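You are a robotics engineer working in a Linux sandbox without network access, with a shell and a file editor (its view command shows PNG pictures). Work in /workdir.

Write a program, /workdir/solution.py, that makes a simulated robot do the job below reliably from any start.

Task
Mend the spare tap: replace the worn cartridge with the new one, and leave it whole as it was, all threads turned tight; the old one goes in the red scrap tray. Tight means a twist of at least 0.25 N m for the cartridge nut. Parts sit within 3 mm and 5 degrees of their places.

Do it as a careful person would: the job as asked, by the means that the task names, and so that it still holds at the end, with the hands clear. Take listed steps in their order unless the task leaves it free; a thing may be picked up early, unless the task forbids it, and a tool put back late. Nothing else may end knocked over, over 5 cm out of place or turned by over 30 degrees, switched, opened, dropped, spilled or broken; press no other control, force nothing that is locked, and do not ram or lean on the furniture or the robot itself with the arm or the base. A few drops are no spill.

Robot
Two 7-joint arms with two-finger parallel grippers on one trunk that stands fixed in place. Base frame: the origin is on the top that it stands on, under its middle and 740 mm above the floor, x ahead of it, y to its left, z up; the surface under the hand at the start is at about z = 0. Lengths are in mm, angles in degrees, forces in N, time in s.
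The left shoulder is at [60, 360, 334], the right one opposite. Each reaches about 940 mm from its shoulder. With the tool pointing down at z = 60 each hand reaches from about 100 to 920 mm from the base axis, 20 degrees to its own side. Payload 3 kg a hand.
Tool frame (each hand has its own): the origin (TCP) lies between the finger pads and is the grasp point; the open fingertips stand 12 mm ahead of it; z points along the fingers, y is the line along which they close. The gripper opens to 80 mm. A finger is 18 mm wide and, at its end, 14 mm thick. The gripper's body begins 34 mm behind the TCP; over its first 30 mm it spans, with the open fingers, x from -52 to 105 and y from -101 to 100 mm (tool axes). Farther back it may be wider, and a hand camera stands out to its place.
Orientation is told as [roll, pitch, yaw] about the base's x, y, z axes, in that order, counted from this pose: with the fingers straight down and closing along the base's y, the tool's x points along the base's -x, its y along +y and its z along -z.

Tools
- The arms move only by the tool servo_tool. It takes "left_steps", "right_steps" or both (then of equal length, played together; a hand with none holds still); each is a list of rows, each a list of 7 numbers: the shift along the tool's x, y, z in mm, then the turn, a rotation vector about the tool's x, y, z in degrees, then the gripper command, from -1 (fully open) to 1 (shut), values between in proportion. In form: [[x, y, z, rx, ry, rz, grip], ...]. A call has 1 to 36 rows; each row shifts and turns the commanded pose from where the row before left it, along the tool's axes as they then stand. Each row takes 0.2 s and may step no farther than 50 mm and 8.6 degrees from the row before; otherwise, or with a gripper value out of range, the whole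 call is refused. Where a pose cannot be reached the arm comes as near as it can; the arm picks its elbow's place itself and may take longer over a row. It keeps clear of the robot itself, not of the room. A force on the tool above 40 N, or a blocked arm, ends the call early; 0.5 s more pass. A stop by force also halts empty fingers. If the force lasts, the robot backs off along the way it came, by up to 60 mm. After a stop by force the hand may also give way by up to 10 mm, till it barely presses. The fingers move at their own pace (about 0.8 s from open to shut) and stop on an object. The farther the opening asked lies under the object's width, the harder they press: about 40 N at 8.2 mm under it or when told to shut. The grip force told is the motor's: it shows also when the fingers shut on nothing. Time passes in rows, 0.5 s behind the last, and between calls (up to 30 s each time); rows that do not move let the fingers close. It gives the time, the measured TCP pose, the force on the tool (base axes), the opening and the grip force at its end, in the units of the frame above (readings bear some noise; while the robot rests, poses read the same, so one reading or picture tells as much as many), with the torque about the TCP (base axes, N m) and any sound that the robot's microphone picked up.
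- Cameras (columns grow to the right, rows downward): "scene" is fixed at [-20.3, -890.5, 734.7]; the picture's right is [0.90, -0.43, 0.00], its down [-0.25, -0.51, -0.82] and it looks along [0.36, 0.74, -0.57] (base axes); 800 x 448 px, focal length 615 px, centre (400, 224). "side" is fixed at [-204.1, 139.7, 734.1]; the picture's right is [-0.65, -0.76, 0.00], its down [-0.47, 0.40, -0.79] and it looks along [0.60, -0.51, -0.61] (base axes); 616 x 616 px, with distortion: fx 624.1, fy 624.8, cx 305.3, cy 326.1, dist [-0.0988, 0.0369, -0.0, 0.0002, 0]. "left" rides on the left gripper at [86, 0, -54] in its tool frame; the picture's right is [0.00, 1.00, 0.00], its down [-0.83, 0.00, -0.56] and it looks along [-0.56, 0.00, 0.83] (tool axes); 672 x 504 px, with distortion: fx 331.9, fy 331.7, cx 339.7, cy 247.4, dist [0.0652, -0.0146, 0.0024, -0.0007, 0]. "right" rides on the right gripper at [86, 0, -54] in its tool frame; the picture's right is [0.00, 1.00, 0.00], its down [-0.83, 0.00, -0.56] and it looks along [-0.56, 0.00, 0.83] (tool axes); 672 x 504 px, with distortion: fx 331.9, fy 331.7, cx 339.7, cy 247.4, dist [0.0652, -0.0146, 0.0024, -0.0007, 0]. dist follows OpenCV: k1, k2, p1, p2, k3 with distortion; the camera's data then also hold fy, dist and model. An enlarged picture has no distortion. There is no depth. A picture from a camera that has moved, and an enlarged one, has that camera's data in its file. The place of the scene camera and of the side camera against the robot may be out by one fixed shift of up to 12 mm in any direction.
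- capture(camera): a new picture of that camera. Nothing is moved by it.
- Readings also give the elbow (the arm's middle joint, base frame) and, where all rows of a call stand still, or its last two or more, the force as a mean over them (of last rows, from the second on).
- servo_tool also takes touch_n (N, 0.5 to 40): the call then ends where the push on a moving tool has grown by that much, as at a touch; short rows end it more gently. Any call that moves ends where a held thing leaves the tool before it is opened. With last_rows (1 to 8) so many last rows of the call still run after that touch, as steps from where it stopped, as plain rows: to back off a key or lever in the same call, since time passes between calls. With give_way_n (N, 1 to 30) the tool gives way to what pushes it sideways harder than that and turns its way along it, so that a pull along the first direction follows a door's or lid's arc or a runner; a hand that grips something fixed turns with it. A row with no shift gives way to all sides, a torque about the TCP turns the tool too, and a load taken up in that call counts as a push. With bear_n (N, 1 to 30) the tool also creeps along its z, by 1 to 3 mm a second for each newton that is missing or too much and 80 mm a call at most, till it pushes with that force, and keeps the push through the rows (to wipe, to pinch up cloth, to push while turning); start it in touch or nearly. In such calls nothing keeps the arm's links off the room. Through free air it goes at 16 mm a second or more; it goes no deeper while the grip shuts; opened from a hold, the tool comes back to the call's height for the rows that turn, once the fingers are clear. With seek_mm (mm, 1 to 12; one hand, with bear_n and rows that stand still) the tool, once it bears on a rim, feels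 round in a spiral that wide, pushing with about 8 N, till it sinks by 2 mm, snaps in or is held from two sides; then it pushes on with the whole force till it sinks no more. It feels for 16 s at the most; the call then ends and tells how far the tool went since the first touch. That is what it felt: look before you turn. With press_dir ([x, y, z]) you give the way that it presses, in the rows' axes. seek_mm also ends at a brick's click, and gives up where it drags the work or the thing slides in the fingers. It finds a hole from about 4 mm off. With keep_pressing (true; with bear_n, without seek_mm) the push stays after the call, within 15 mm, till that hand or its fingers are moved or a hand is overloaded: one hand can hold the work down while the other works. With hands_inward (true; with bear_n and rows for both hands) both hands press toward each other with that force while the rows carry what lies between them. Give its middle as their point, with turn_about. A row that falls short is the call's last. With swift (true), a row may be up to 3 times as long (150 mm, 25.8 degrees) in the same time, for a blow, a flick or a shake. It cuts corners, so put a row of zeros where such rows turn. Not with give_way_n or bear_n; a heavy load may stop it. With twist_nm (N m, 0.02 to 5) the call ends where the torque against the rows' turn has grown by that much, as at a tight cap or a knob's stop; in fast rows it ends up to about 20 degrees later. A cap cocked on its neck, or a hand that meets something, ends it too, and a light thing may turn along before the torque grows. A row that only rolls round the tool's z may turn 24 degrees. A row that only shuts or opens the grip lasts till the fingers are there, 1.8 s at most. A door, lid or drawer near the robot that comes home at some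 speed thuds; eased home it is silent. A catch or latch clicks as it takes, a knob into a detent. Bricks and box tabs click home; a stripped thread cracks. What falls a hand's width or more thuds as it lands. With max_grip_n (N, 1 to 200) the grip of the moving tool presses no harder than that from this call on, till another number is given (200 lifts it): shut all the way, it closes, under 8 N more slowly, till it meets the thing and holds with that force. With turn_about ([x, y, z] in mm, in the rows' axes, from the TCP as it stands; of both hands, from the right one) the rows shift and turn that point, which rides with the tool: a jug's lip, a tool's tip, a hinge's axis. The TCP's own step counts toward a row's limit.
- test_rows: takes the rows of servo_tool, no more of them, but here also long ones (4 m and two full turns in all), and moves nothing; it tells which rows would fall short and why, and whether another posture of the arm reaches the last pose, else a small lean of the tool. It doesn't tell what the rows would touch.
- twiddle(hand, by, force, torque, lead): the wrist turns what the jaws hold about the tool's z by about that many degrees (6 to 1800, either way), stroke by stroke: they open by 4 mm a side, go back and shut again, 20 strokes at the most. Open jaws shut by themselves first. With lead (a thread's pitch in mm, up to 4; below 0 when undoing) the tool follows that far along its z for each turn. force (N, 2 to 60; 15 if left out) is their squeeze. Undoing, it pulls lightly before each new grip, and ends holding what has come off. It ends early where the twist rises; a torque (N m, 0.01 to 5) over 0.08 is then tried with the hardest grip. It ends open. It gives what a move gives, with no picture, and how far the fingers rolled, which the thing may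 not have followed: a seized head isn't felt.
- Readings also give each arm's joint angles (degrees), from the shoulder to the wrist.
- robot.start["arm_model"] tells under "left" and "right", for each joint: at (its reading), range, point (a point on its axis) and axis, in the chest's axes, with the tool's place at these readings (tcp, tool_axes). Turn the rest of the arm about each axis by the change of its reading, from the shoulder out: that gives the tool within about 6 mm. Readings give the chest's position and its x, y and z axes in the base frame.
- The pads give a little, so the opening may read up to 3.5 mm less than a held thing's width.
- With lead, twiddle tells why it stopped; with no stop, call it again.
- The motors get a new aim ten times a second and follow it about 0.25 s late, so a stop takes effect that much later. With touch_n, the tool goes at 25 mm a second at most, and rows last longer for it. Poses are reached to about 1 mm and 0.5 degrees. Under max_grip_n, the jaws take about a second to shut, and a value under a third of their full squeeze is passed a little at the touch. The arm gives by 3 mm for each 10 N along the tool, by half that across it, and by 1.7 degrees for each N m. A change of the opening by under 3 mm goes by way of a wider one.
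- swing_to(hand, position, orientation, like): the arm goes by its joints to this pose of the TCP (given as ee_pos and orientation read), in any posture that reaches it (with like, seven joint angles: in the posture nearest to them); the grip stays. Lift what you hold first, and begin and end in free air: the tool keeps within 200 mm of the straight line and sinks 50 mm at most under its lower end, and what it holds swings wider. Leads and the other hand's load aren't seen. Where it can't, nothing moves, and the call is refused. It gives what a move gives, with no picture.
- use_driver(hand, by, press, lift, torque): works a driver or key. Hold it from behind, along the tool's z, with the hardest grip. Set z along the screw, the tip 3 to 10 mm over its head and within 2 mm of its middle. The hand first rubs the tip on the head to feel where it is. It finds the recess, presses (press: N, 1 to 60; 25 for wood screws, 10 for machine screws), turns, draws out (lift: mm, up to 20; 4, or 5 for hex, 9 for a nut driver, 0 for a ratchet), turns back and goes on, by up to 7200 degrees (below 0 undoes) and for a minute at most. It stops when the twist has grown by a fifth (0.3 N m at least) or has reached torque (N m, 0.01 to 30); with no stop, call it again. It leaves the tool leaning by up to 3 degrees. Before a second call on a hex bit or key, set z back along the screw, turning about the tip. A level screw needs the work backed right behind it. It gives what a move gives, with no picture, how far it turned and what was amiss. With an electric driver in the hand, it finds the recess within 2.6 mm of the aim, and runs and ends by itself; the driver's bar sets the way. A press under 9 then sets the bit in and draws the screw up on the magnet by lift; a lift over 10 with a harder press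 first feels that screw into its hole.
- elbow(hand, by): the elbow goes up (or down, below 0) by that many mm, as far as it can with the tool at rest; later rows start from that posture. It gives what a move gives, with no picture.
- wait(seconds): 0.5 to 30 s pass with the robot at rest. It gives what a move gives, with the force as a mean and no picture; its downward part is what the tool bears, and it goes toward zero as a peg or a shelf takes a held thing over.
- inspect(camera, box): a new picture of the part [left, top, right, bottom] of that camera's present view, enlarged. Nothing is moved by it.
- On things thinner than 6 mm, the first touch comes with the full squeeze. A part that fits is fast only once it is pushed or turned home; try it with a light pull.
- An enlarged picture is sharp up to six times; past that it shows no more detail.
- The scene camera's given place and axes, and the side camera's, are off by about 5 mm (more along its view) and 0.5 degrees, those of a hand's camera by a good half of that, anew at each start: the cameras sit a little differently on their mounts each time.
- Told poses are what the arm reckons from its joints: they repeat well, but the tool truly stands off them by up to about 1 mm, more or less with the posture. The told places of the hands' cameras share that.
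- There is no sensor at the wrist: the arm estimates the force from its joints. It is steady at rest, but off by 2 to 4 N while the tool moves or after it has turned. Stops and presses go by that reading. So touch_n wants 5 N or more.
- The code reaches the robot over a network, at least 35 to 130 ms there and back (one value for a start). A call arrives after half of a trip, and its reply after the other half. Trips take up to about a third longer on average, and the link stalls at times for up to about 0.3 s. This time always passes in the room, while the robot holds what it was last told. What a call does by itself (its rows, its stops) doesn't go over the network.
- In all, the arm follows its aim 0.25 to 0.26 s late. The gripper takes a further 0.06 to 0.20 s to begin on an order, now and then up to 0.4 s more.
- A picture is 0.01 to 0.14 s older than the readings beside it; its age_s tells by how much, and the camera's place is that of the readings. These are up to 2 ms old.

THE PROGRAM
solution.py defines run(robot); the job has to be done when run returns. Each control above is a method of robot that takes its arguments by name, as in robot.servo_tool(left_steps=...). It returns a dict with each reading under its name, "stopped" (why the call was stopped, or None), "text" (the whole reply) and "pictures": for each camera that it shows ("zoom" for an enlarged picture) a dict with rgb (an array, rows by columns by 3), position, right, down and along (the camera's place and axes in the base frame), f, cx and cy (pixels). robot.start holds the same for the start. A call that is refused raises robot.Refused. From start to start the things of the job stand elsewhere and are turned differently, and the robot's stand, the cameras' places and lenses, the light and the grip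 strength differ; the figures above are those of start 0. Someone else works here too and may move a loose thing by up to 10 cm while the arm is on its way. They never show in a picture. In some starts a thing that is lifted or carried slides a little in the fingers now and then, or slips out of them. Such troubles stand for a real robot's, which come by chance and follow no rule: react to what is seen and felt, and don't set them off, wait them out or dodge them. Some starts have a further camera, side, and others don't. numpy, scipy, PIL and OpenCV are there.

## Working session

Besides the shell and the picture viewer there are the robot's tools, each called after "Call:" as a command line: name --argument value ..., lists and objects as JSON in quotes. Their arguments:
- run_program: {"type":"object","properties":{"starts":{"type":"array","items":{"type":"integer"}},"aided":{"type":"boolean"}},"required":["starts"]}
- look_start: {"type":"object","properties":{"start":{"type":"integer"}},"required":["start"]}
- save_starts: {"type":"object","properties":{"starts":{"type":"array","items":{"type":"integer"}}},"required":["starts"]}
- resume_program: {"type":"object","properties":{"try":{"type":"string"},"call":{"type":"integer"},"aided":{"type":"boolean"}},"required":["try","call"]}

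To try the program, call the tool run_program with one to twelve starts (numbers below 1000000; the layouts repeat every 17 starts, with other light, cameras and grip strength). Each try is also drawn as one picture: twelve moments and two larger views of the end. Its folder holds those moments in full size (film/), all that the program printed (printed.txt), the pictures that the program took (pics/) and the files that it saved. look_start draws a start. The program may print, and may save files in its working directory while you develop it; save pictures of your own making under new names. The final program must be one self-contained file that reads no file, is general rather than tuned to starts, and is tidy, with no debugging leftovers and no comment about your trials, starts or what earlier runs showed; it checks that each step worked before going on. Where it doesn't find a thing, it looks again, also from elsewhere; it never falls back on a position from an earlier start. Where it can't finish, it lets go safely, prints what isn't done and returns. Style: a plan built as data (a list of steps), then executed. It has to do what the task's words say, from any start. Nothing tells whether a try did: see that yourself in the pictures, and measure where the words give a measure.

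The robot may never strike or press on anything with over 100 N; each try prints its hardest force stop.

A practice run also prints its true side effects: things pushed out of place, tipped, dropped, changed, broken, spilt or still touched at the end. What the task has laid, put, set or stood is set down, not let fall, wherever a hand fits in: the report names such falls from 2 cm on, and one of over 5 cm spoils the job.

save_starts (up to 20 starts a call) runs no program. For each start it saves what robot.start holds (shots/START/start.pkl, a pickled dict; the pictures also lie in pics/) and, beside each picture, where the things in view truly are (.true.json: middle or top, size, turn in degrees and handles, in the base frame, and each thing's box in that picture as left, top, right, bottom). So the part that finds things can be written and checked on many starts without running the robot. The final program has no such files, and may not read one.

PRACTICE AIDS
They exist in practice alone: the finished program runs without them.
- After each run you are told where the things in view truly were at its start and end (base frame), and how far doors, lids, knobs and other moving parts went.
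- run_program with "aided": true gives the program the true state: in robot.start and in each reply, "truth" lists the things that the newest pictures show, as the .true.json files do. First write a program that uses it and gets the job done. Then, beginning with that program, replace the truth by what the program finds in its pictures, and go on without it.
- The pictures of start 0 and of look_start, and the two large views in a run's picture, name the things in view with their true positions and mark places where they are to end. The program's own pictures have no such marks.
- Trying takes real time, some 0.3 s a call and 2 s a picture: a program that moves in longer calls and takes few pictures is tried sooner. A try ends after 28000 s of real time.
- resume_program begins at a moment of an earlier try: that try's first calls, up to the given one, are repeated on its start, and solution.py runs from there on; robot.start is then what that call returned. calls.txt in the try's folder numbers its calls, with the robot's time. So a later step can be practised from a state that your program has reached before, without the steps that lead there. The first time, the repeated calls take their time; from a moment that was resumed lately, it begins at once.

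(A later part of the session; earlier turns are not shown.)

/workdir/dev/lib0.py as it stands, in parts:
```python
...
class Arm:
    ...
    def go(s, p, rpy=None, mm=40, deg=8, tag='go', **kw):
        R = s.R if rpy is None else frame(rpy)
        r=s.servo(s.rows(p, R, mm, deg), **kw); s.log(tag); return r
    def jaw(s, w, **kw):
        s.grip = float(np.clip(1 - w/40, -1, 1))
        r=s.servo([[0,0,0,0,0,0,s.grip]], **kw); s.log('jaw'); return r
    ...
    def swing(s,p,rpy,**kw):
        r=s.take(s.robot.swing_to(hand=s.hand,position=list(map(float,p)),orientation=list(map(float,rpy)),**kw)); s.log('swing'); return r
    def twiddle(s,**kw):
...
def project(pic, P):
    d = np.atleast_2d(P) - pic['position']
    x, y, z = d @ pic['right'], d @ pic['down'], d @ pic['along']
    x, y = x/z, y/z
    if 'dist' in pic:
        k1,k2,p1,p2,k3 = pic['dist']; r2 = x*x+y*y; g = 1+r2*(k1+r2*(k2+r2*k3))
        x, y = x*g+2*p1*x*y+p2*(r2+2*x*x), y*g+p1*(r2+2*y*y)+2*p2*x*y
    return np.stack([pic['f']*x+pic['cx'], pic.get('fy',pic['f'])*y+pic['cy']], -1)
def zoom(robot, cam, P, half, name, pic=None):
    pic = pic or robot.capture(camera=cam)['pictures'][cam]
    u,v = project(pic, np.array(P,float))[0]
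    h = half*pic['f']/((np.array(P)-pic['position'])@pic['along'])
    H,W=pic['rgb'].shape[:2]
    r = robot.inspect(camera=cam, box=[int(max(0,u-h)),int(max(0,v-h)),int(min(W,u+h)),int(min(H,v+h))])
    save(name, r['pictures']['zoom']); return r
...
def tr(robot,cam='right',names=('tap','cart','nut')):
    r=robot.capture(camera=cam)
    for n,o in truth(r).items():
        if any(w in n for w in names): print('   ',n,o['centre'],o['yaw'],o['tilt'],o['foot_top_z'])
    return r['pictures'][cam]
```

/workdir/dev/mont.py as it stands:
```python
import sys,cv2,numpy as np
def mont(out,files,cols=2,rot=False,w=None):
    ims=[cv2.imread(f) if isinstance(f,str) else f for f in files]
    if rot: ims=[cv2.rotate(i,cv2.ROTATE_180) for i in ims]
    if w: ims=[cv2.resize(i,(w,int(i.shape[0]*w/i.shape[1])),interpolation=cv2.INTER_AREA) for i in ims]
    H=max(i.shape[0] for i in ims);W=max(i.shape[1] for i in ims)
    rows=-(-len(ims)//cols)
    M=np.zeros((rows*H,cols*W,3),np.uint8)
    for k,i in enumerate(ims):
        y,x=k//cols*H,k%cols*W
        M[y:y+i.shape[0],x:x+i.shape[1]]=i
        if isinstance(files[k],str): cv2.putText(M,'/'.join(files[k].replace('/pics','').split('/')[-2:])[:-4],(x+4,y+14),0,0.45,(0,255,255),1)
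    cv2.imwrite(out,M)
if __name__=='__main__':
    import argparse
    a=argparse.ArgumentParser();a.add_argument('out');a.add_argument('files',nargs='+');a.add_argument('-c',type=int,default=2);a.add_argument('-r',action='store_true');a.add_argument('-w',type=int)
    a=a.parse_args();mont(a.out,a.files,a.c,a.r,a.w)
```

```bash
cd /workdir; R=runs/006_start1; cat $R/printed.txt | cut -c1-330; python3 dev/mont.py my/m1.png $R/a?.png -c 3 -w 540
```

```text
twiddle {'by': -360, 'force': 30, 'lead': -2} t 149.2 p [234.9, -200.5, 96.3] o [-0.7, 0.7, 1.0] F [0.8, 0.1, -1.1] T [-0.01, -0.02, -0.14] w 73.2 g 0.1 stop None ['fingers rolled: -360.0', 'strokes: 3']
real 66.1460473537445
    cartridge nut [235.0, -200.0, 89.0] -89.0 0 [78.0, 101.0]
    worn cartridge [233.0, -200.0, 91.0] -90.0 0 [58.0, 124.0]
twiddle {'by': -360, 'force': 30, 'lead': -2} t 184.0 p [234.7, -200.5, 97.9] o [-0.6, 0.6, 1.3] F [-0.5, -0.3, -2.9] T [0.09, -0.1, -0.22] w 73.2 g 0.1 stop None ['fingers rolled: -360.0', 'strokes: 3']
real 54.080153465270996
    cartridge nut [235.0, -200.0, 91.0] -88.0 0 [80.0, 103.0]
    worn cartridge [233.0, -200.0, 91.0] -90.0 0 [58.0, 124.0]
twiddle {'by': -360, 'force': 30, 'lead': -2} t 218.4 p [234.8, -200.5, 99.9] o [-0.6, 0.4, 1.1] F [0.5, -1.2, -0.3] T [0.3, 0.13, -0.19] w 48.0 g 28.0 stop the force on the tool passed its limit at 40 N (the readings are from after the stop); the commanded pose is now the measured one ['stops so far: 1, the hardest at 40 N', 's
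real 55.8056743144989
    cartridge nut [235.0, -200.0, 92.0] -89.0 0 [80.0, 103.0]
    worn cartridge [234.0, -200.0, 91.0] -90.0 0 [58.0, 124.0]
    new cartridge [255.0, -49.0, 33.0] -4.0 0 [0.0, 66.0]
    cartridge nut [235.0, -200.0, 92.0] -89.0 0 [80.0, 103.0]
    tap dome [120.0, -159.0, 22.0] -90.0 0 [0.0, 44.0]
    spare tap lever [183.0, -71.0, 13.0] -90.0 0 [0.0, 25.0]
    worn cartridge [234.0, -200.0, 91.0] -90.0 0 [58.0, 124.0]
go t 222.8 p [235.2, -199.1, 170.5] o [-0.6, 0.0, 0.1] F [0.8, -0.3, -2.7] T [0.08, 0.05, -0.19] w 48.0 g 28.2 stop None ['stops so far: 1, the hardest at 40 N']
    new cartridge [255.0, -49.0, 33.0] -4.0 0 [0.0, 66.0]
    cartridge nut [236.0, -199.0, 162.0] -90.0 0 [151.0, 174.0]
    tap dome [120.0, -159.0, 22.0] -90.0 0 [0.0, 44.0]
    spare tap lever [183.0, -71.0, 13.0] -90.0 0 [0.0, 25.0]
    worn cartridge [234.0, -200.0, 91.0] -90.0 0 [58.0, 124.0]
go t 224.9 p [165.2, 19.6, 170.3] o [0.4, 0.1, 0.2] F [1.1, -1.6, -4.1] T [0.2, 0.09, -0.03] w 48.0 g 27.9 stop None ['stops so far: 1, the hardest at 40 N']
go t 226.7 p [165.3, 18.6, 48.2] o [0.6, 0.0, -0.4] F [1.0, -2.0, 2.6] T [0.13, 0.07, -0.02] w 48.3 g 28.8 stop stopped in row 4 (left hand): the force on the tool passed its limit at 40 N (the readings are from after the stop); the commanded pose is now the measured one ['stops so far: 2, the hardest at 40 N', 'stopped in row 4
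go t 227.6 p [164.5, 19.8, 48.8] o [0.5, 0.1, -0.4] F [-0.4, -0.4, 1.2] T [0.17, -0.08, 0.04] w 48.3 g 28.5 stop stopped in row 2 (left hand): the force on the tool changed by as much as was asked; the commanded pose now lies on the row's line, as far along as the tool got ['stops so far: 2, the hardest at 40 N', "stopped in row
jaw t 228.7 p [164.9, 18.9, 48.7] o [0.5, 0.1, -0.4] F [0.0, -0.7, 0.8] T [0.1, 0.01, 0.03] w 80.1 g 0.0 stop None ['stops so far: 2, the hardest at 40 N']
go t 229.9 p [164.1, 20.4, 149.6] o [0.0, -0.1, 0.0] F [0.9, -2.2, -0.4] T [0.32, -0.03, -0.01] w 80.1 g 0.1 stop None ['stops so far: 2, the hardest at 40 N']
go t 231.8 p [235.9, -200.2, 150.3] o [0.4, 0.0, -0.1] F [0.1, -1.6, -1.7] T [0.18, -0.02, -0.1] w 80.1 g 0.1 stop None ['stops so far: 2, the hardest at 40 N']
jaw t 234.3 p [235.9, -200.2, 150.6] o [0.1, -0.1, -0.1] F [1.0, -1.5, -0.9] T [0.15, -0.01, 0.06] w 40.2 g 0.1 stop None ['stops so far: 2, the hardest at 40 N']
go t 235.5 p [234.6, -200.0, 117.9] o [-0.1, 0.4, -0.1] F [-0.3, -0.9, 0.1] T [0.2, 0.06, 0.11] w 40.2 g 0.1 stop None ['stops so far: 2, the hardest at 40 N']
jaw t 237.5 p [234.6, -200.2, 118.7] o [0.0, 0.3, -0.1] F [-0.8, 0.2, 3.3] T [0.09, -0.18, 0.01] w 8.4 g 29.6 stop None ['stops so far: 2, the hardest at 40 N']
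go t 238.3 p [234.6, -199.4, 119.0] o [-0.1, -0.1, 0.2] F [-1.3, -0.1, 0.5] T [0.02, 0.04, 0.12] w 8.4 g 30.0 stop None ['stops so far: 2, the hardest at 40 N']
go t 239.3 p [234.5, -200.3, 122.5] o [0.0, 0.0, 0.2] F [-1.9, -0.6, -0.3] T [0.13, -0.06, -0.16] w 8.4 g 29.7 stop None ['stops so far: 2, the hardest at 40 N']
go t 240.3 p [235.2, -200.1, 127.9] o [0.0, 0.4, -0.3] F [-3.2, -1.9, -2.1] T [0.21, 0.19, -0.14] w 8.4 g 29.4 stop None ['stops so far: 2, the hardest at 40 N']
go t 241.7 p [235.2, -200.2, 137.7] o [0.1, 0.0, 0.1] F [-3.8, -0.8, -3.2] T [0.09, 0.17, 0.0] w 8.4 g 29.6 stop None ['stops so far: 2, the hardest at 40 N']
go t 243.2 p [235.4, -200.2, 151.1] o [0.0, -0.4, 0.2] F [-0.5, -0.8, -0.8] T [0.04, 0.05, -0.05] w 8.4 g 29.2 stop None ['stops so far: 2, the hardest at 40 N']
go t 246.2 p [235.7, -199.9, 184.5] o [-0.2, 0.0, -0.1] F [-1.1, 0.0, -1.5] T [0.03, -0.01, -0.12] w 8.4 g 30.0 stop None ['stops so far: 2, the hardest at 40 N']
    new cartridge [255.0, -49.0, 33.0] -4.0 0 [0.0, 66.0]
    cartridge nut [179.0, 1.0, 25.0] 164.0 90 [-8.0, 57.0]
    tap dome [120.0, -159.0, 22.0] -90.0 0 [0.0, 44.0]
    spare tap lever [183.0, -71.0, 13.0] -90.0 0 [0.0, 25.0]
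    worn cartridge [235.0, -200.0, 157.0] -90.0 1 [123.0, 190.0]
go t 247.9 p [353.7, -112.0, 185.1] o [-0.3, 0.1, -0.2] F [0.8, -3.0, -0.8] T [0.26, -0.13, 0.06] w 8.4 g 29.1 stop None ['stops so far: 2, the hardest at 40 N']
go t 249.0 p [353.9, -111.8, 80.3] o [0.5, -0.2, -0.1] F [0.6, -0.4, -2.0] T [0.04, -0.13, 0.15] w 8.4 g 29.2 stop None ['stops so far: 2, the hardest at 40 N']
go t 251.6 p [354.6, -111.5, 64.8] o [0.3, 0.2, 0.4] F [-0.6, -0.3, 2.0] T [0.04, -0.02, -0.07] w 8.4 g 29.2 stop stopped in row 10 (left hand): the force on the tool changed by as much as was asked; the commanded pose now lies on the row's line, as far along as the tool got ['stops so far: 2, the hardest at 40 N', "stopped in r
jaw t 252.8 p [354.5, -111.4, 64.6] o [-0.2, -0.1, 0.4] F [-1.6, -0.1, 1.5] T [0.02, -0.01, -0.17] w 60.3 g 0.1 stop None ['stops so far: 2, the hardest at 40 N']
go t 254.0 p [354.2, -111.8, 150.0] o [0.3, 0.2, -0.2] F [1.1, -0.5, 1.1] T [0.05, 0.22, -0.19] w 60.3 g 0.1 stop None ['stops so far: 2, the hardest at 40 N']
go t 255.5 p [234.5, -200.9, 130.1] o [0.1, -0.1, 0.2] F [1.5, -0.1, 0.7] T [0.16, 0.34, -0.14] w 60.3 g 0.2 stop None ['stops so far: 2, the hardest at 40 N']
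go t 256.6 p [295.5, -199.1, 169.6] o [0.0, 0.2, -0.4] F [-0.2, 0.2, 2.3] T [-0.14, 0.16, -0.28] w 60.3 g 0.0 stop None ['stops so far: 2, the hardest at 40 N']
go t 257.8 p [254.8, -200.8, 160.8] o [-0.4, 19.7, -0.2] F [-0.6, -0.9, 0.7] T [0.19, -0.03, -0.01] w 60.3 g 0.1 stop None ['stops so far: 2, the hardest at 40 N']
go t 259.1 p [235.5, -199.9, 159.7] o [0.3, 0.0, 0.3] F [0.4, -1.1, 1.1] T [0.27, 0.16, -0.1] w 60.3 g 0.1 stop None ['stops so far: 2, the hardest at 40 N']
```

View /workdir/my/m1.png

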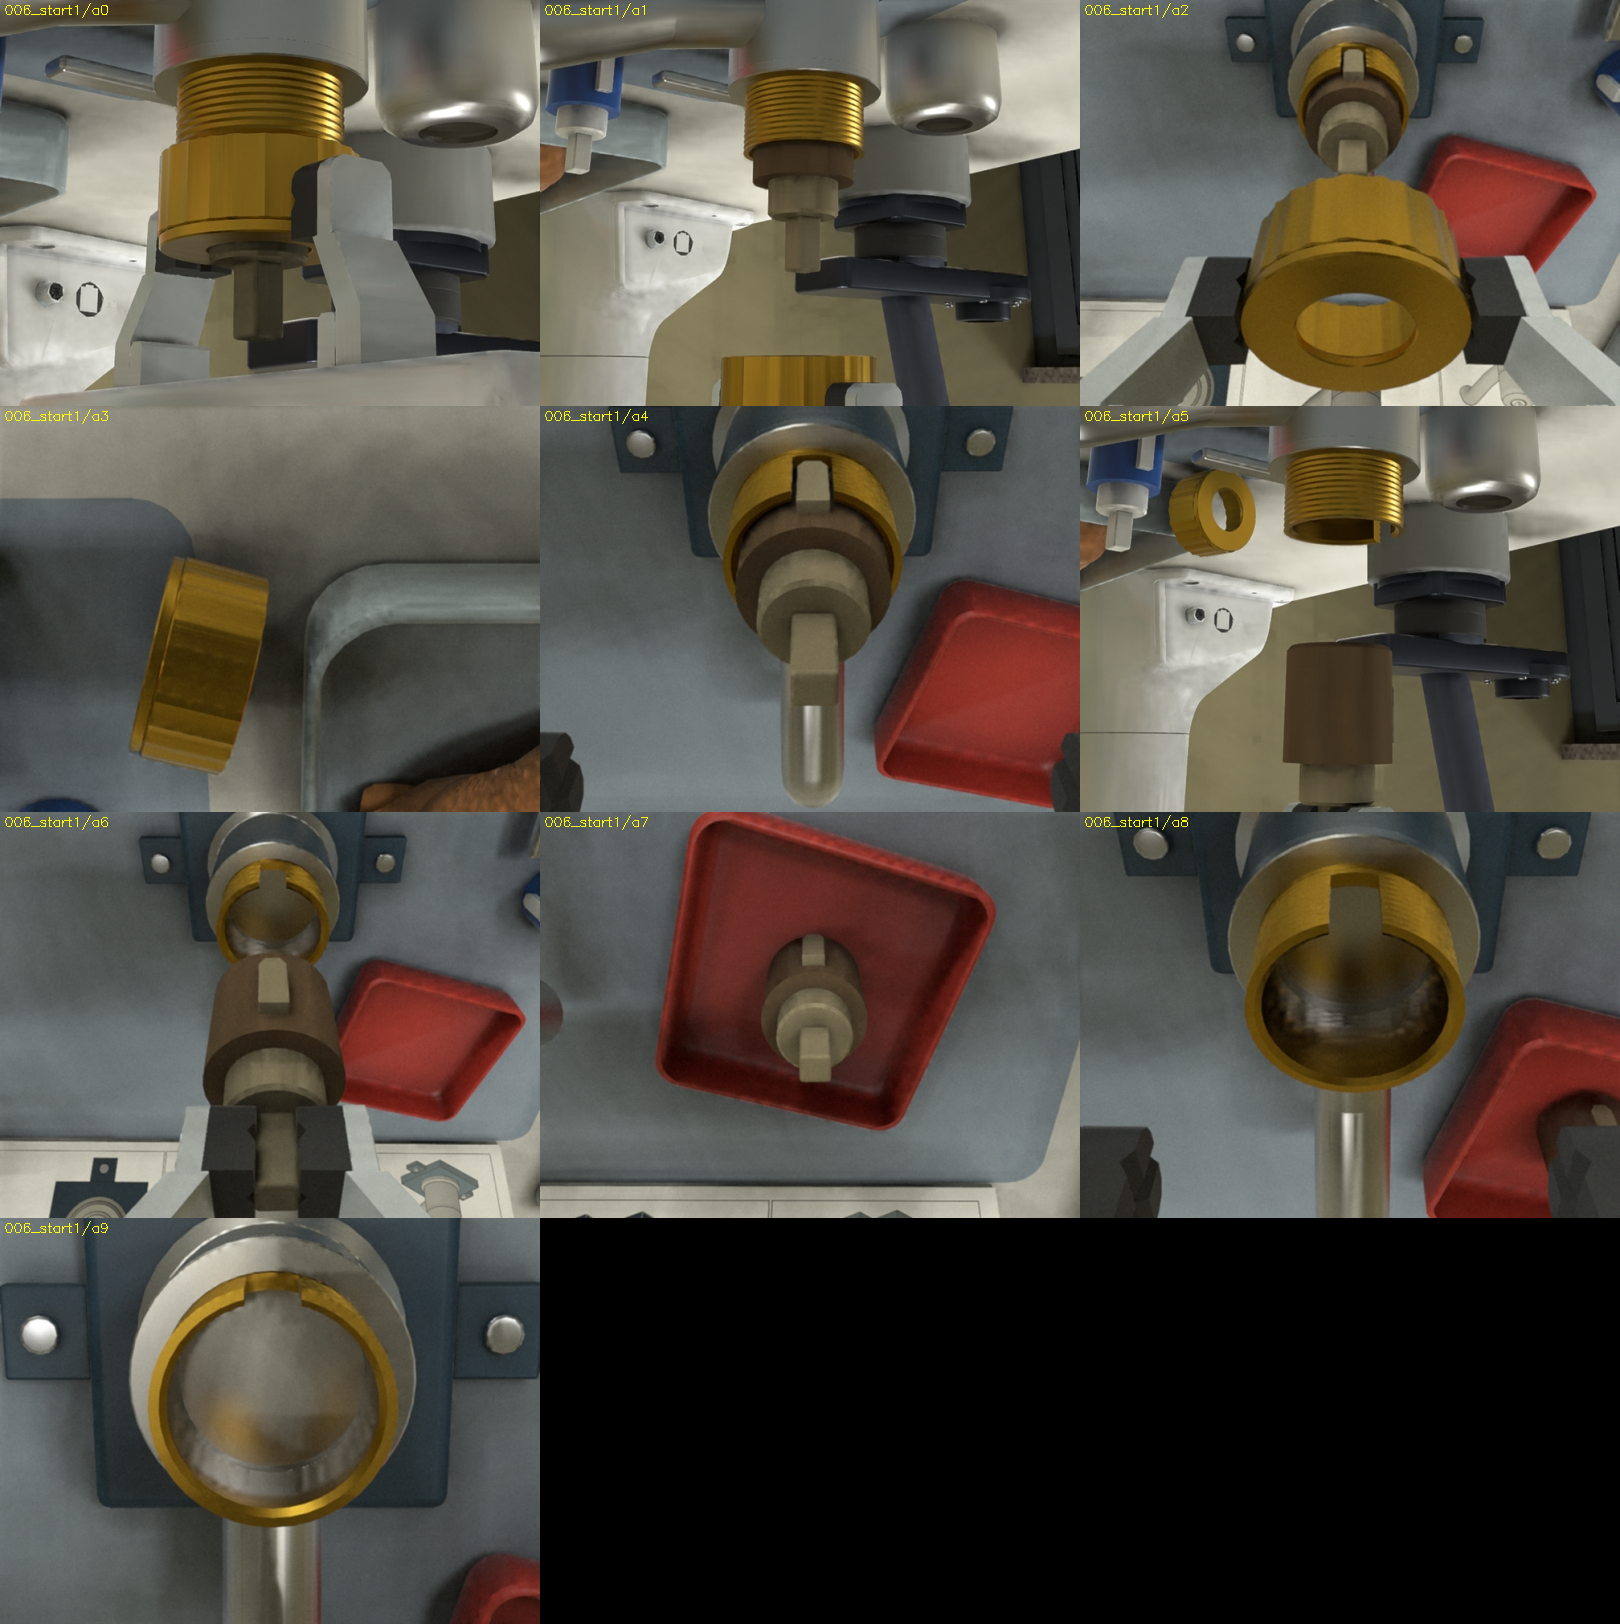

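```bash
cd /workdir; cat > dev/meas.py <<'EOF'
import sys; sys.path.insert(0,'dev')
from lib0 import *
def plane_view(pic, origin, ex, ey, xs, ys, res=10):
    gx,gy=np.meshgrid(np.arange(xs[0],xs[1],1/res),np.arange(ys[1],ys[0],-1/res))
    P=np.array(origin,float)+gx[...,None]*np.array(ex)+gy[...,None]*np.array(ey)
    uv=project(pic,P.reshape(-1,3)).reshape(*gx.shape,2).astype(np.float32)
    im=cv2.remap(pic['rgb'][:,:,::-1],uv[...,0]-.5,uv[...,1]-.5,cv2.INTER_CUBIC)
    im=np.ascontiguousarray(im)
    ov=im.copy()
    for x in range(int(np.ceil(xs[0]/5)*5),xs[1],5):
        u=int((x-xs[0])*res); cv2.line(ov,(u,0),(u,im.shape[0]),(255,255,0),1)
    for y in range(int(np.ceil(ys[0]/5)*5),ys[1],5):
        v=int((ys[1]-y)*res); cv2.line(ov,(0,v),(im.shape[1],v),(255,255,0),1)
    im=cv2.addWeighted(im,.8,ov,.2,0)
    for x in range(int(np.ceil(xs[0]/10)*10),xs[1],10): cv2.putText(im,str(x),(int((x-xs[0])*res)+1,im.shape[0]-4),0,.4,(0,255,255))
    for y in range(int(np.ceil(ys[0]/5)*5),ys[1],5): cv2.putText(im,str(y),(1,int((ys[1]-y)*res)-1),0,.4,(0,255,255))
    return im
def side_view(pic,xy,xs,zs,res=10):
    d=np.array([*xy,0])-pic['position']; d[2]=0; d/=np.linalg.norm(d)
    return plane_view(pic,[*xy,0],[d[1],-d[0],0],[0,0,1],xs,zs,res)
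def load(p): return pickle.load(open(p,'rb'))
EOF
python3 - <<'EOF'
import sys; sys.path.insert(0,'dev')
from meas import *
from mont import mont
ims=[side_view(load(f),(235,-200),(-35,35),(50,140),8) for f in ['runs/004_start1/a0.pkl','runs/004_start1/a1.pkl','runs/005_start1/a0.pkl','runs/006_start1/a0.pkl','runs/006_start1/a1.pkl','runs/006_start1/a5.pkl']]
print(load('runs/004_start1/a0.pkl')['position'])
mont('my/m1.png',ims,3)
EOF
sed -n 76,88p runs/005_start1/calls.txt
```

```text
[ 412.5 -429.9  154.2]
76 68.9 s servo_tool
77 69.7 s servo_tool
78 70.5 s servo_tool
79 71.2 s servo_tool
80 72.0 s servo_tool
81 73.4 s servo_tool
82 75.3 s servo_tool
83 94.6 s twiddle
84 94.6 s capture
85 94.7 s inspect
86 114.5 s twiddle
87 114.5 s capture
88 114.6 s inspect
```

View /workdir/my/m1.png

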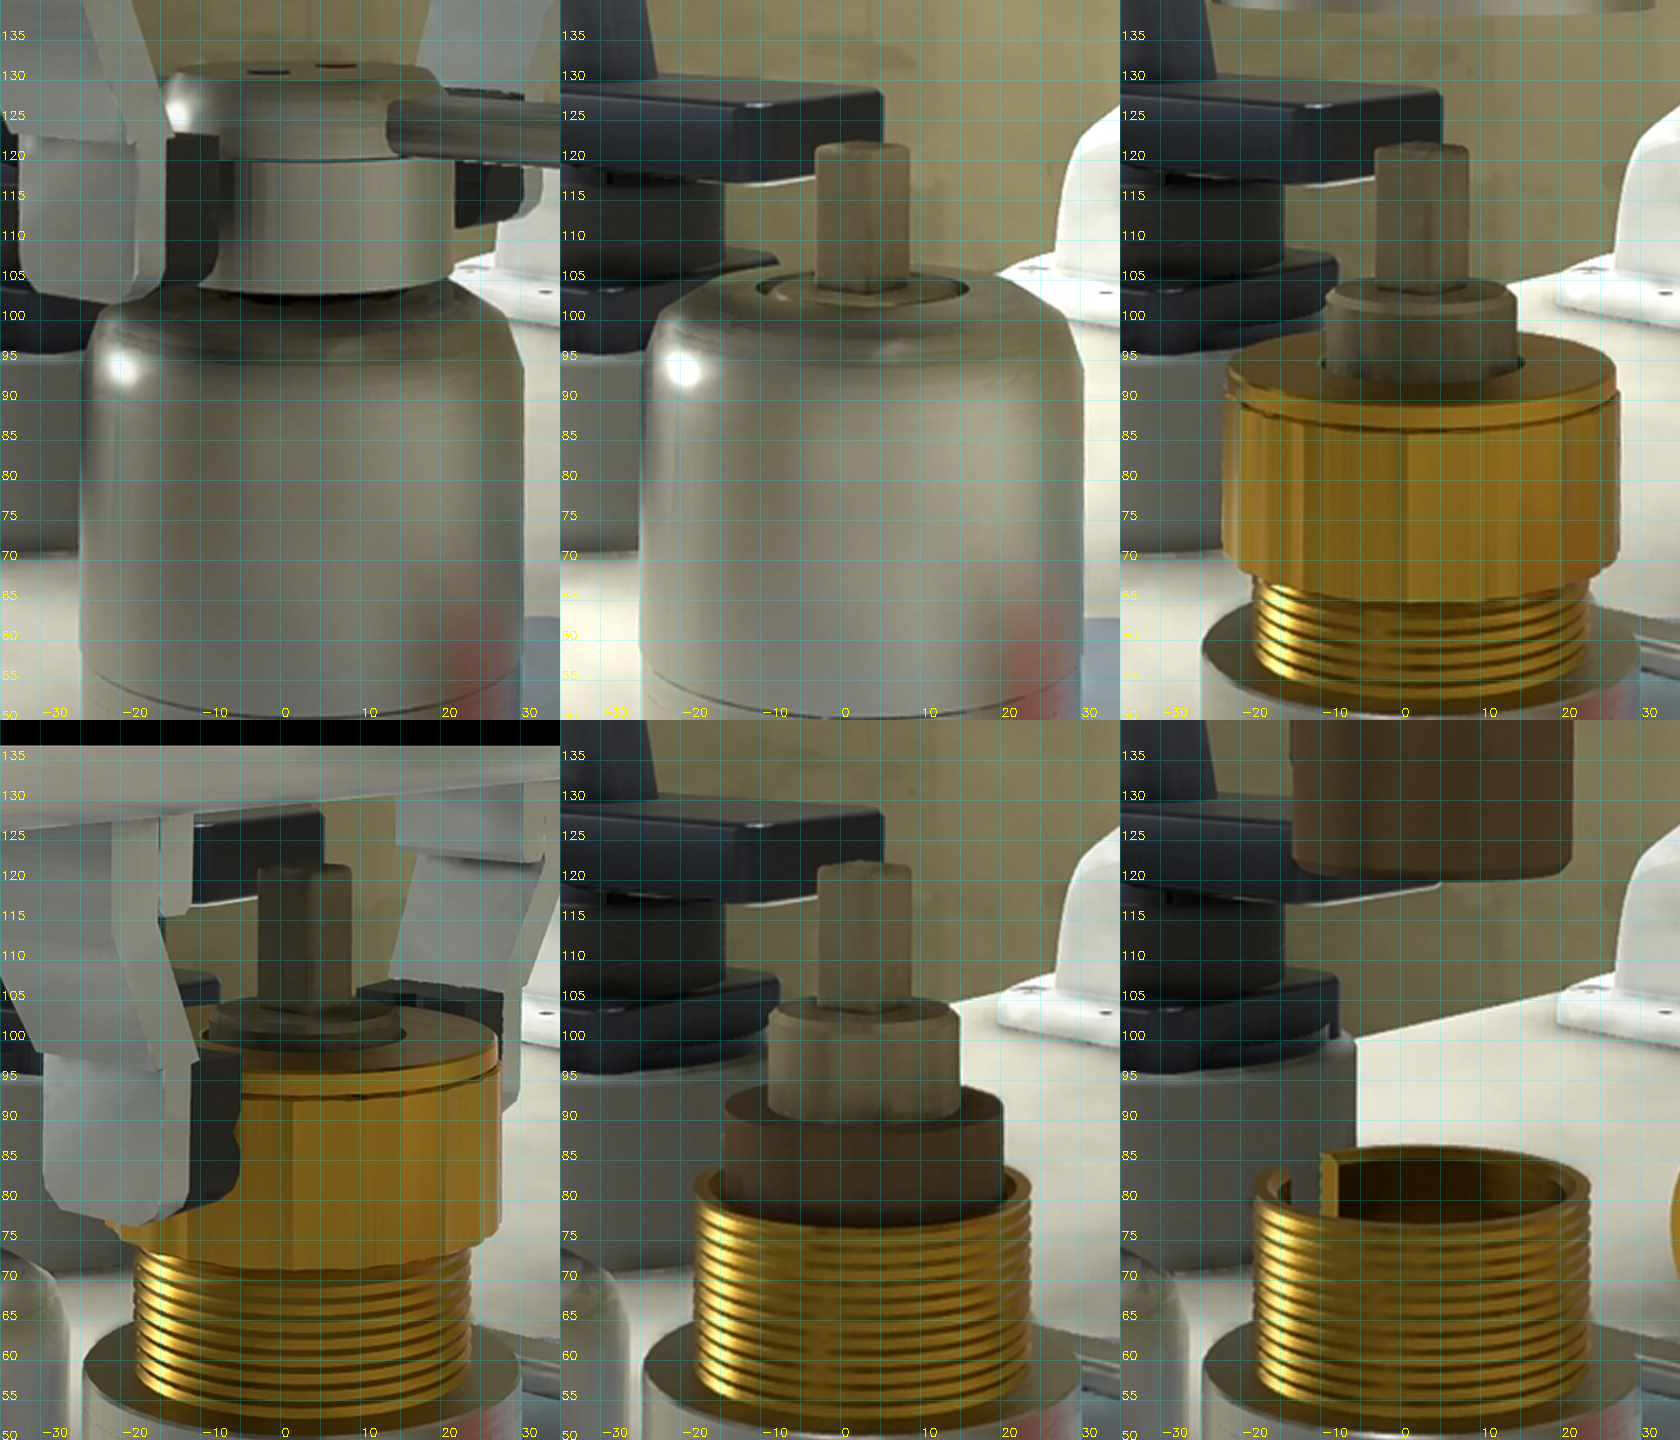

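```bash
cd /workdir; cat > dev/lib1.py <<'EOF'
class Arm(Arm):
    def __init__(s,robot,hand):
        super().__init__(robot,hand); s.sync()
    def sync(s): s.cp,s.cR=s.p.copy(),s.R.copy()
    def log(s, tag):
        r=s.r;h=s.hand
        extra=[l[:230] for l in r['text'].split('\n') if not l.startswith(('left_','right_','chest','clock','left joints','right joints','stops so'))]
        print(tag, 't',r['clock'], 'p', r[h+'_ee_pos'], 'o', r[h+'_orientation'], 'F', r.get(h+'_mean force',r[h+'_contact_force']), 'T', r[h+'_ft_torque'], 'w', s.width, 'g', r[h+'_grasp_force'], extra or '')
    def rows(s,p,R,mm=40,deg=8): return super().rows(p,R,mm,deg,s.cp,s.cR)
    def servo(s, rows, **kw):
        r=super().servo(rows,**kw)
        for row in rows:
            s.cp=s.cp+s.cR@np.array(row[:3]); s.cR=s.cR@Rot.from_rotvec(row[3:6],degrees=True).as_matrix()
        s.grip=rows[-1][6]
        if r['stopped'] or 'bear_n' in kw or 'give_way_n' in kw: s.sync()
        return r
    def roll(s,deg,step=24,grip=None):
        n=math.ceil(abs(deg)/step)
        return [[0,0,0,0,0,deg/n,s.grip if grip is None else grip]]*n
    def still(s,n=1,grip=None): return [[0,0,0,0,0,0,s.grip if grip is None else grip]]*n
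EOF
cat > dev/e5.py <<'EOF'
import time
def run(robot):
    L=Arm(robot,'left'); x,y=235,-200
    op=1-60/40
    L.jaw(62)
    L.go([x,y,94],[0,0,0]); 
    L.servo(L.roll(100)); L.log('back')
    for i in range(11):
        t=time.time()
        L.servo(L.still(1,1)+L.roll(-120,grip=1),max_grip_n=40); L.log('turn')
        if i>=6:
            p=L.cp.copy()
            L.go(p+[0,0,4],mm=2,tag='  pull')
            if i>=7: tr(robot,names=('nut',))
            L.go(p,mm=2,tag='  down')
        if i==10: break
        L.servo(L.still(1,op)+L.roll(120,grip=op)+[[0,0,-2/3,0,0,0,op]]); L.log('back')
        print('real',time.time()-t)
    L.go([x,y,170],[0,0,0],mm=8)
    L.go([215,-300,170],[0,0,0])
    L.go([215,-300,35],[0,0,0])
    L.go([215,-300,10],[0,0,0],mm=2,touch_n=6)
    L.jaw(80)
    L.go([215,-300,150],[0,0,0])
    zoom(robot,'left',[215,-300,15],50,'a3')
    L.go([x,y,150],[0,0,0])
    L.jaw(40)
    L.go([x,y,120],[0,0,0],mm=15)
    L.jaw(0,max_grip_n=30)
    L.go([x,y,185],[0,0,0],mm=8)
    L.go([354,-112,185],[0,0,0])
    L.go([354,-112,80],[0,0,0])
    L.go([354,-112,55],[0,0,0],mm=2,touch_n=6)
    L.jaw(50)
    L.go([354,-112,150],[0,0,0])
    L.go([255,-47.5,150],[0,0,-4])
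    L.go([255,-47.5,62],[0,0,-4],mm=20)
    L.jaw(0,max_grip_n=40)
    L.go([255,-47.5,170],[0,0,-4],mm=20)
    L.go([x,y,170],[0,0,-90])
    L.go([x,y,152],[0,0,-90])
    zoom(robot,'right',[x,y,110],50,'a5',tr(robot))
    zoom(robot,'left',[x,y,120],50,'a6')
EOF
cat dev/lib0.py dev/lib1.py dev/e5.py > solution.py
```

```text
(no output)
```

Call:
resume_program --try "005_start1" --call 81 --aided true

```text
start 1: the program ran to its end; ended at 175 s after 66 calls; force stops 0; side effects: none; picture: runs/007_start1/film.png
truly, at the start (base frame, mm): new cartridge middle [255.0, -49.0, 33.0], turned -4.0 degrees; tap dome middle [235.0, -200.0, 84.0], turned -90.0 degrees; spare tap lever middle [263.0, -200.0, 121.0], turned -90.0 degrees; red scrap tray top [354.0, -112.0, 4.0], turned 164.0 degrees; leaflet middle [557.0, -234.0, 133.0], turned -91.0 degrees; pink baby bottle middle [390.0, -551.0, 53.0], turned -105.0 degrees; blue baby bottle middle [300.0, -551.0, 53.0], turned -80.0 degrees; yellow baby bottle middle [210.0, -551.0, 53.0], turned -70.0 degrees; scrap tray middle [354.0, -112.0, 13.0], turned -16.0 degrees; leaflet middle [574.0, -786.0, 133.0], turned -90.0 degrees; bottle nipple middle [235.0, -651.0, 19.0], turned -90.0 degrees
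truly, at the end (base frame, mm): new cartridge middle [255.0, -49.0, 33.0], turned -4.0 degrees; cartridge nut middle [177.0, -305.0, 12.0], turned 83.0 degrees; tap dome middle [120.0, -159.0, 22.0], turned -90.0 degrees; spare tap lever middle [183.0, -71.0, 13.0], turned -90.0 degrees; worn cartridge middle [234.0, -199.0, 91.0], turned -90.0 degrees; red scrap tray top [354.0, -112.0, 4.0], turned 164.0 degrees; scrap tray middle [354.0, -112.0, 13.0], turned -16.0 degrees; pink baby bottle middle [390.0, -551.0, 53.0], turned -105.0 degrees; blue baby bottle middle [300.0, -551.0, 53.0], turned -80.0 degrees; leaflet middle [557.0, -234.0, 133.0], turned -91.0 degrees; yellow baby bottle middle [210.0, -551.0, 53.0], turned -70.0 degrees; bottle nipple middle [235.0, -651.0, 19.0], turned -90.0 degrees; pink bottle collar middle [140.0, -636.0, 10.0], turned -90.0 degrees; orange baby t-shirt middle [265.0, 159.0, 23.0], its own corners (two of the hem, then the upper outer ends) [[268.0, 144.0, 9.0], [275.0, 162.0, 5.0], [207.0, 219.0, 5.0], [345.0, 164.0, 5.0]], the middle of its top edge [253.0, 59.0, 6.0], 29% lying open; laundry tray middle [355.0, 145.0, 18.0], turned -90.0 degrees; bottle nipple middle [235.0, -726.0, 19.0], turned -90.0 degrees
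 -0.01] w 48.3 g 40.6 
jaw t 147.5 p [215.2, -299.3, 134.9] o [0.0, 0.0, -0.1] F [-0.57, 0.57, -0.23] T [-0.04, -0.08, -0.01] w 80.1 g 0.0 ['heard: thud']
go t 148.4 p [215.1, -299.4, 181.7] o [-0.1, 0.0, -0.1] F [0.0, 0.6, -1.3] T [-0.03, -0.02, -0.08] w 80.1 g 0.1 ['left hand out of reach, approached as far as the arm can: row 2 (row 2: the arm would meet the other arm; short by 23.0 mm and 0.0 degrees)']
go t 149.8 p [235.2, -199.0, 181.4] o [-0.3, 0.0, 0.0] F [0.1, -2.3, -1.7] T [0.32, 0.07, -0.07] w 80.1 g 0.0 
jaw t 150.9 p [235.3, -198.7, 181.0] o [-0.1, 0.0, 0.0] F [0.31, -2.06, -1.76] T [0.14, -0.02, -0.08] w 39.9 g 0.1 
go t 152.1 p [235.1, -199.4, 151.2] o [-0.1, 0.0, 0.0] F [-1.0, -1.2, -1.9] T [0.21, -0.06, 0.03] w 39.9 g 0.1 
jaw t 154.1 p [235.1, -199.5, 151.2] o [-0.1, 0.0, -0.1] F [-0.62, -0.74, -1.77] T [0.1, 0.02, 0.02] w 0.0 g 6.5 
go t 156.5 p [235.5, -199.2, 216.1] o [-0.1, 0.0, -0.1] F [0.3, -0.5, -1.2] T [0.03, 0.04, 0.03] w 0.0 g 6.7 
go t 157.8 p [355.1, -111.3, 216.6] o [-0.2, 0.1, -0.1] F [-0.3, 0.0, -1.2] T [0.02, -0.21, -0.02] w 0.0 g 6.6 
go t 159.0 p [355.3, -112.4, 111.0] o [-0.1, 0.0, 0.0] F [-0.6, -1.2, -0.6] T [0.12, 0.0, 0.02] w 0.0 g 6.3 
go t 162.2 p [355.3, -111.7, 86.4] o [-0.1, 0.0, -0.1] F [1.2, -0.7, -0.1] T [0.02, 0.23, -0.11] w 0.0 g 6.5 
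jaw t 163.8 p [355.3, -111.7, 86.4] o [-0.1, 0.0, -0.1] F [1.35, -0.67, -0.58] T [0.04, 0.22, -0.13] w 49.8 g 0.2 
go t 164.9 p [355.3, -111.2, 181.1] o [-0.1, 0.0, 0.0] F [2.5, 0.1, 0.4] T [-0.1, 0.21, -0.14] w 49.8 g 0.1 
go t 166.1 p [255.7, -47.3, 180.6] o [-0.2, -0.1, -3.9] F [1.8, 1.0, -0.4] T [-0.22, -0.03, -0.07] w 49.8 g 0.1 
go t 167.7 p [256.2, -47.6, 92.8] o [-0.1, 0.1, -3.9] F [1.5, 1.1, -0.4] T [-0.1, 0.22, -0.05] w 49.8 g 0.1 
jaw t 169.1 p [256.1, -47.2, 92.8] o [-0.1, 0.0, -4.4] F [1.07, 0.51, 0.53] T [-0.08, 0.02, -0.1] w 0.0 g 30.4 
go t 170.8 p [256.1, -46.4, 201.2] o [-0.1, 0.0, -4.4] F [1.0, -0.2, -2.9] T [-0.03, 0.09, -0.27] w 0.0 g 30.6 
go t 173.6 p [235.6, -199.4, 201.5] o [-0.1, -0.1, -90.3] F [-2.0, -0.3, 0.0] T [-0.14, 0.12, -0.07] w 0.0 g 30.6 
go t 174.4 p [235.4, -199.8, 183.3] o [0.1, -0.3, -90.2] F [2.0, 0.5, 0.7] T [-0.07, 0.46, -0.01] w 0.0 g 30.2 
    new cartridge [255.0, -49.0, 33.0] -4.0 0 [0.0, 66.0]
    cartridge nut [177.0, -305.0, 12.0] 83.0 180 [0.0, 23.0]
    tap dome [120.0, -159.0, 22.0] -90.0 0 [0.0, 44.0]
    spare tap lever [183.0, -71.0, 13.0] -90.0 0 [0.0, 25.0]
    worn cartridge [234.0, -199.0, 91.0] -90.0 0 [58.0, 124.0]
```

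```bash
cd /workdir; R=runs/007_start1; cat $R/printed.txt | cut -c1-260
```

```text
jaw t 74.7 p [234.8, -200.3, 92.2] o [0.0, 0.0, 0.2] F [1.8, -1.13, -1.3] T [0.08, 0.25, -0.01] w 62.1 g 0.0 
go t 75.5 p [235.7, -199.6, 94.5] o [0.0, 0.0, -0.3] F [1.7, -0.7, -1.5] T [0.11, 0.18, -0.14] w 62.1 g 0.0 
back t 77.1 p [235.6, -199.7, 94.7] o [0.0, -0.1, -100.6] F [0.2, -1.9, -0.8] T [0.09, 0.41, -0.08] w 62.1 g 0.0 
turn t 79.1 p [234.3, -200.8, 95.3] o [0.0, -0.1, 20.0] F [-5.3, -2.7, 1.0] T [0.48, 0.09, -0.2] w 48.6 g 39.9 
back t 82.1 p [235.3, -199.3, 94.6] o [0.3, -0.2, -100.2] F [0.5, -3.1, -1.2] T [0.1, 0.42, -0.08] w 59.7 g 0.0 
real 9.37825894355774
turn t 84.1 p [233.9, -200.7, 96.2] o [-0.1, 0.2, 20.1] F [-2.1, -1.3, 3.2] T [0.44, 0.49, -0.17] w 48.3 g 39.8 
back t 87.1 p [235.7, -199.2, 96.4] o [-0.1, -0.1, -100.3] F [0.0, -3.5, -2.1] T [0.18, 0.25, -0.22] w 60.3 g 0.1 
real 8.538180351257324
turn t 89.5 p [233.8, -200.8, 96.9] o [-0.2, 0.3, 20.2] F [-4.8, -1.3, 2.5] T [0.42, 0.08, -0.04] w 48.3 g 39.3 
back t 92.5 p [235.2, -199.8, 97.0] o [0.0, -0.1, -100.6] F [-0.4, -0.6, -1.3] T [-0.09, 0.28, -0.12] w 60.3 g 0.1 
real 9.849892377853394
turn t 94.4 p [234.4, -200.5, 97.8] o [-0.1, -0.1, 20.3] F [-3.6, -4.2, 1.1] T [0.31, 0.23, -0.17] w 48.6 g 39.6 
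back t 97.4 p [235.1, -199.5, 97.6] o [0.0, 0.0, -100.3] F [-1.2, -2.1, -1.9] T [0.27, 0.14, -0.05] w 59.7 g 0.1 
real 7.547499179840088
turn t 99.4 p [234.0, -200.7, 98.4] o [-0.1, 0.2, 20.0] F [-5.6, -3.3, 2.5] T [0.14, 0.17, -0.22] w 48.3 g 40.0 
back t 102.4 p [236.2, -199.5, 97.7] o [-0.1, -0.2, -100.5] F [-1.3, -0.5, -2.6] T [-0.13, 0.09, -0.1] w 60.3 g 0.0 
real 7.87029242515564
turn t 104.4 p [234.3, -200.7, 98.6] o [-0.2, 0.1, 20.2] F [-3.3, -1.6, -1.1] T [-0.04, 0.14, -0.1] w 48.6 g 39.5 
back t 107.0 p [235.7, -199.0, 99.2] o [-0.1, -0.3, -100.3] F [-0.2, -1.7, -2.7] T [0.06, 0.27, -0.12] w 59.7 g 0.2 
real 8.22927975654602
turn t 109.2 p [233.3, -201.0, 99.7] o [-0.2, 0.0, 19.5] F [-1.0, -0.8, 0.1] T [0.13, 0.22, -0.16] w 48.6 g 39.9 
  pull t 110.1 p [233.3, -200.9, 99.7] o [-0.2, 0.1, 19.1] F [-0.5, -5.2, -8.9] T [0.15, 0.11, -0.18] w 48.6 g 39.7 
  down t 111.3 p [233.3, -200.9, 99.7] o [-0.3, 0.0, 19.0] F [-1.7, -1.2, -0.1] T [0.21, 0.13, -0.21] w 48.6 g 40.4 
back t 113.5 p [235.9, -199.1, 99.2] o [-0.2, -0.4, -101.3] F [0.7, -1.5, -3.8] T [-0.03, 0.45, -0.19] w 59.7 g 0.0 
real 11.071479558944702
turn t 115.6 p [233.8, -201.0, 99.8] o [-0.2, 0.0, 19.2] F [-3.2, -2.8, -1.6] T [0.06, -0.04, -0.11] w 48.3 g 39.6 
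  pull t 116.6 p [233.8, -201.0, 99.8] o [-0.2, 0.0, 19.2] F [-2.8, -4.6, -8.1] T [-0.01, -0.07, -0.07] w 48.3 g 39.6 
    cartridge nut [235.0, -200.0, 91.0] 155.0 0 [79.0, 102.0]
  down t 117.8 p [233.8, -201.0, 99.8] o [-0.2, 0.0, 19.2] F [-3.8, -1.5, -1.1] T [0.11, -0.04, -0.09] w 48.0 g 40.0 
back t 120.6 p [235.3, -199.4, 99.4] o [0.2, -0.2, -101.1] F [1.7, -2.2, -3.2] T [0.03, 0.37, -0.23] w 60.3 g 0.0 
real 14.233936786651611
turn t 122.7 p [233.9, -200.9, 101.7] o [-0.1, 0.2, 19.2] F [-3.0, -2.9, 2.4] T [0.4, 0.47, -0.22] w 48.6 g 39.9 
  pull t 123.7 p [233.9, -200.9, 101.7] o [-0.1, 0.2, 19.2] F [-2.0, -7.4, -7.6] T [0.05, 0.25, -0.13] w 48.6 g 39.7 
    cartridge nut [235.0, -200.0, 92.0] -85.0 0 [80.0, 103.0]
  down t 124.9 p [233.9, -200.9, 101.7] o [-0.1, 0.2, 19.2] F [-3.3, -2.7, 1.7] T [0.18, 0.27, -0.19] w 48.6 g 39.9 
back t 127.5 p [235.1, -199.1, 100.8] o [0.0, -0.1, -101.4] F [-0.1, 0.4, -2.9] T [-0.17, 0.34, -0.07] w 59.7 g 0.1 
real 14.357167959213257
turn t 129.5 p [233.9, -200.4, 100.8] o [-0.5, 0.2, 19.3] F [-3.0, -2.1, -1.5] T [-0.15, 0.22, -0.18] w 48.6 g 40.0 
  pull t 130.6 p [235.1, -199.8, 104.8] o [-0.5, 0.3, 19.6] F [-2.4, -0.3, -2.2] T [0.07, 0.07, -0.23] w 48.6 g 40.7 
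    cartridge nut [237.0, -199.0, 96.0] 36.0 1 [84.0, 108.0]
  down t 131.8 p [234.9, -200.0, 103.1] o [-0.5, 0.5, 19.7] F [-0.3, 1.0, 2.7] T [-0.03, 0.24, -0.08] w 48.6 g 39.8 
back t 134.4 p [234.9, -199.5, 101.4] o [0.0, -0.7, -100.8] F [0.7, -2.6, -1.9] T [0.11, 0.4, -0.17] w 59.4 g 0.0 
real 14.18595290184021
turn t 136.4 p [234.5, -200.6, 103.3] o [-0.6, 0.6, 19.9] F [-0.3, -0.8, 0.3] T [-0.01, 0.24, -0.1] w 48.3 g 39.9 
  pull t 137.4 p [234.3, -200.0, 105.0] o [-0.6, 0.7, 19.8] F [-0.1, -2.2, -2.3] T [-0.1, 0.26, -0.21] w 48.3 g 40.3 
    cartridge nut [236.0, -199.0, 94.0] 158.0 2 [81.0, 106.0]
  down t 138.6 p [234.4, -200.2, 103.2] o [-0.6, 0.6, 19.8] F [-0.9, -1.6, 0.8] T [-0.03, 0.29, -0.13] w 48.3 g 39.4 
go t 141.0 p [235.6, -199.1, 171.8] o [0.0, 0.0, -0.1] F [1.2, -0.6, -2.7] T [0.06, 0.14, -0.26] w 48.3 g 40.1 
go t 142.2 p [215.2, -298.4, 171.4] o [0.0, 0.0, -0.1] F [2.0, -0.6, -2.9] T [0.16, 0.33, -0.12] w 48.3 g 39.7 
go t 143.1 p [215.1, -299.3, 135.1] o [0.0, 0.0, -0.1] F [1.1, -0.6, -0.9] T [0.02, 0.1, -0.03] w 48.3 g 39.9 ['left hand out of reach, approached as far as the arm can: row 2 (row 2: the arm would meet the other arm; short by 31.0 mm and 0.0 degrees)']
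go t 146.3 p [215.2, -299.4, 134.9] o [0.0, 0.0, -0.1] F [-0.5, 0.3, -0.8] T [0.06, -0.13, -0.01] w 48.3 g 40.6 
jaw t 147.5 p [215.2, -299.3, 134.9] o [0.0, 0.0, -0.1] F [-0.57, 0.57, -0.23] T [-0.04, -0.08, -0.01] w 80.1 g 0.0 ['heard: thud']
go t 148.4 p [215.1, -299.4, 181.7] o [-0.1, 0.0, -0.1] F [0.0, 0.6, -1.3] T [-0.03, -0.02, -0.08] w 80.1 g 0.1 ['left hand out of reach, approached as far as the arm can: row 2 (row 2: the arm would meet the other arm; short by 23.0 mm and 0.0 degrees)']
go t 149.8 p [235.2, -199.0, 181.4] o [-0.3, 0.0, 0.0] F [0.1, -2.3, -1.7] T [0.32, 0.07, -0.07] w 80.1 g 0.0 
jaw t 150.9 p [235.3, -198.7, 181.0] o [-0.1, 0.0, 0.0] F [0.31, -2.06, -1.76] T [0.14, -0.02, -0.08] w 39.9 g 0.1 
go t 152.1 p [235.1, -199.4, 151.2] o [-0.1, 0.0, 0.0] F [-1.0, -1.2, -1.9] T [0.21, -0.06, 0.03] w 39.9 g 0.1 
jaw t 154.1 p [235.1, -199.5, 151.2] o [-0.1, 0.0, -0.1] F [-0.62, -0.74, -1.77] T [0.1, 0.02, 0.02] w 0.0 g 6.5 
go t 156.5 p [235.5, -199.2, 216.1] o [-0.1, 0.0, -0.1] F [0.3, -0.5, -1.2] T [0.03, 0.04, 0.03] w 0.0 g 6.7 
go t 157.8 p [355.1, -111.3, 216.6] o [-0.2, 0.1, -0.1] F [-0.3, 0.0, -1.2] T [0.02, -0.21, -0.02] w 0.0 g 6.6 
go t 159.0 p [355.3, -112.4, 111.0] o [-0.1, 0.0, 0.0] F [-0.6, -1.2, -0.6] T [0.12, 0.0, 0.02] w 0.0 g 6.3 
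go t 162.2 p [355.3, -111.7, 86.4] o [-0.1, 0.0, -0.1] F [1.2, -0.7, -0.1] T [0.02, 0.23, -0.11] w 0.0 g 6.5 
jaw t 163.8 p [355.3, -111.7, 86.4] o [-0.1, 0.0, -0.1] F [1.35, -0.67, -0.58] T [0.04, 0.22, -0.13] w 49.8 g 0.2 
go t 164.9 p [355.3, -111.2, 181.1] o [-0.1, 0.0, 0.0] F [2.5, 0.1, 0.4] T [-0.1, 0.21, -0.14] w 49.8 g 0.1 
go t 166.1 p [255.7, -47.3, 180.6] o [-0.2, -0.1, -3.9] F [1.8, 1.0, -0.4] T [-0.22, -0.03, -0.07] w 49.8 g 0.1 
go t 167.7 p [256.2, -47.6, 92.8] o [-0.1, 0.1, -3.9] F [1.5, 1.1, -0.4] T [-0.1, 0.22, -0.05] w 49.8 g 0.1 
jaw t 169.1 p [256.1, -47.2, 92.8] o [-0.1, 0.0, -4.4] F [1.07, 0.51, 0.53] T [-0.08, 0.02, -0.1] w 0.0 g 30.4 
go t 170.8 p [256.1, -46.4, 201.2] o [-0.1, 0.0, -4.4] F [1.0, -0.2, -2.9] T [-0.03, 0.09, -0.27] w 0.0 g 30.6 
go t 173.6 p [235.6, -199.4, 201.5] o [-0.1, -0.1, -90.3] F [-2.0, -0.3, 0.0] T [-0.14, 0.12, -0.07] w 0.0 g 30.6 
go t 174.4 p [235.4, -199.8, 183.3] o [0.1, -0.3, -90.2] F [2.0, 0.5, 0.7] T [-0.07, 0.46, -0.01] w 0.0 g 30.2 
    new cartridge [255.0, -49.0, 33.0] -4.0 0 [0.0, 66.0]
    cartridge nut [177.0, -305.0, 12.0] 83.0 180 [0.0, 23.0]
    tap dome [120.0, -159.0, 22.0] -90.0 0 [0.0, 44.0]
    spare tap lever [183.0, -71.0, 13.0] -90.0 0 [0.0, 25.0]
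    worn cartridge [234.0, -199.0, 91.0] -90.0 0 [58.0, 124.0]
```

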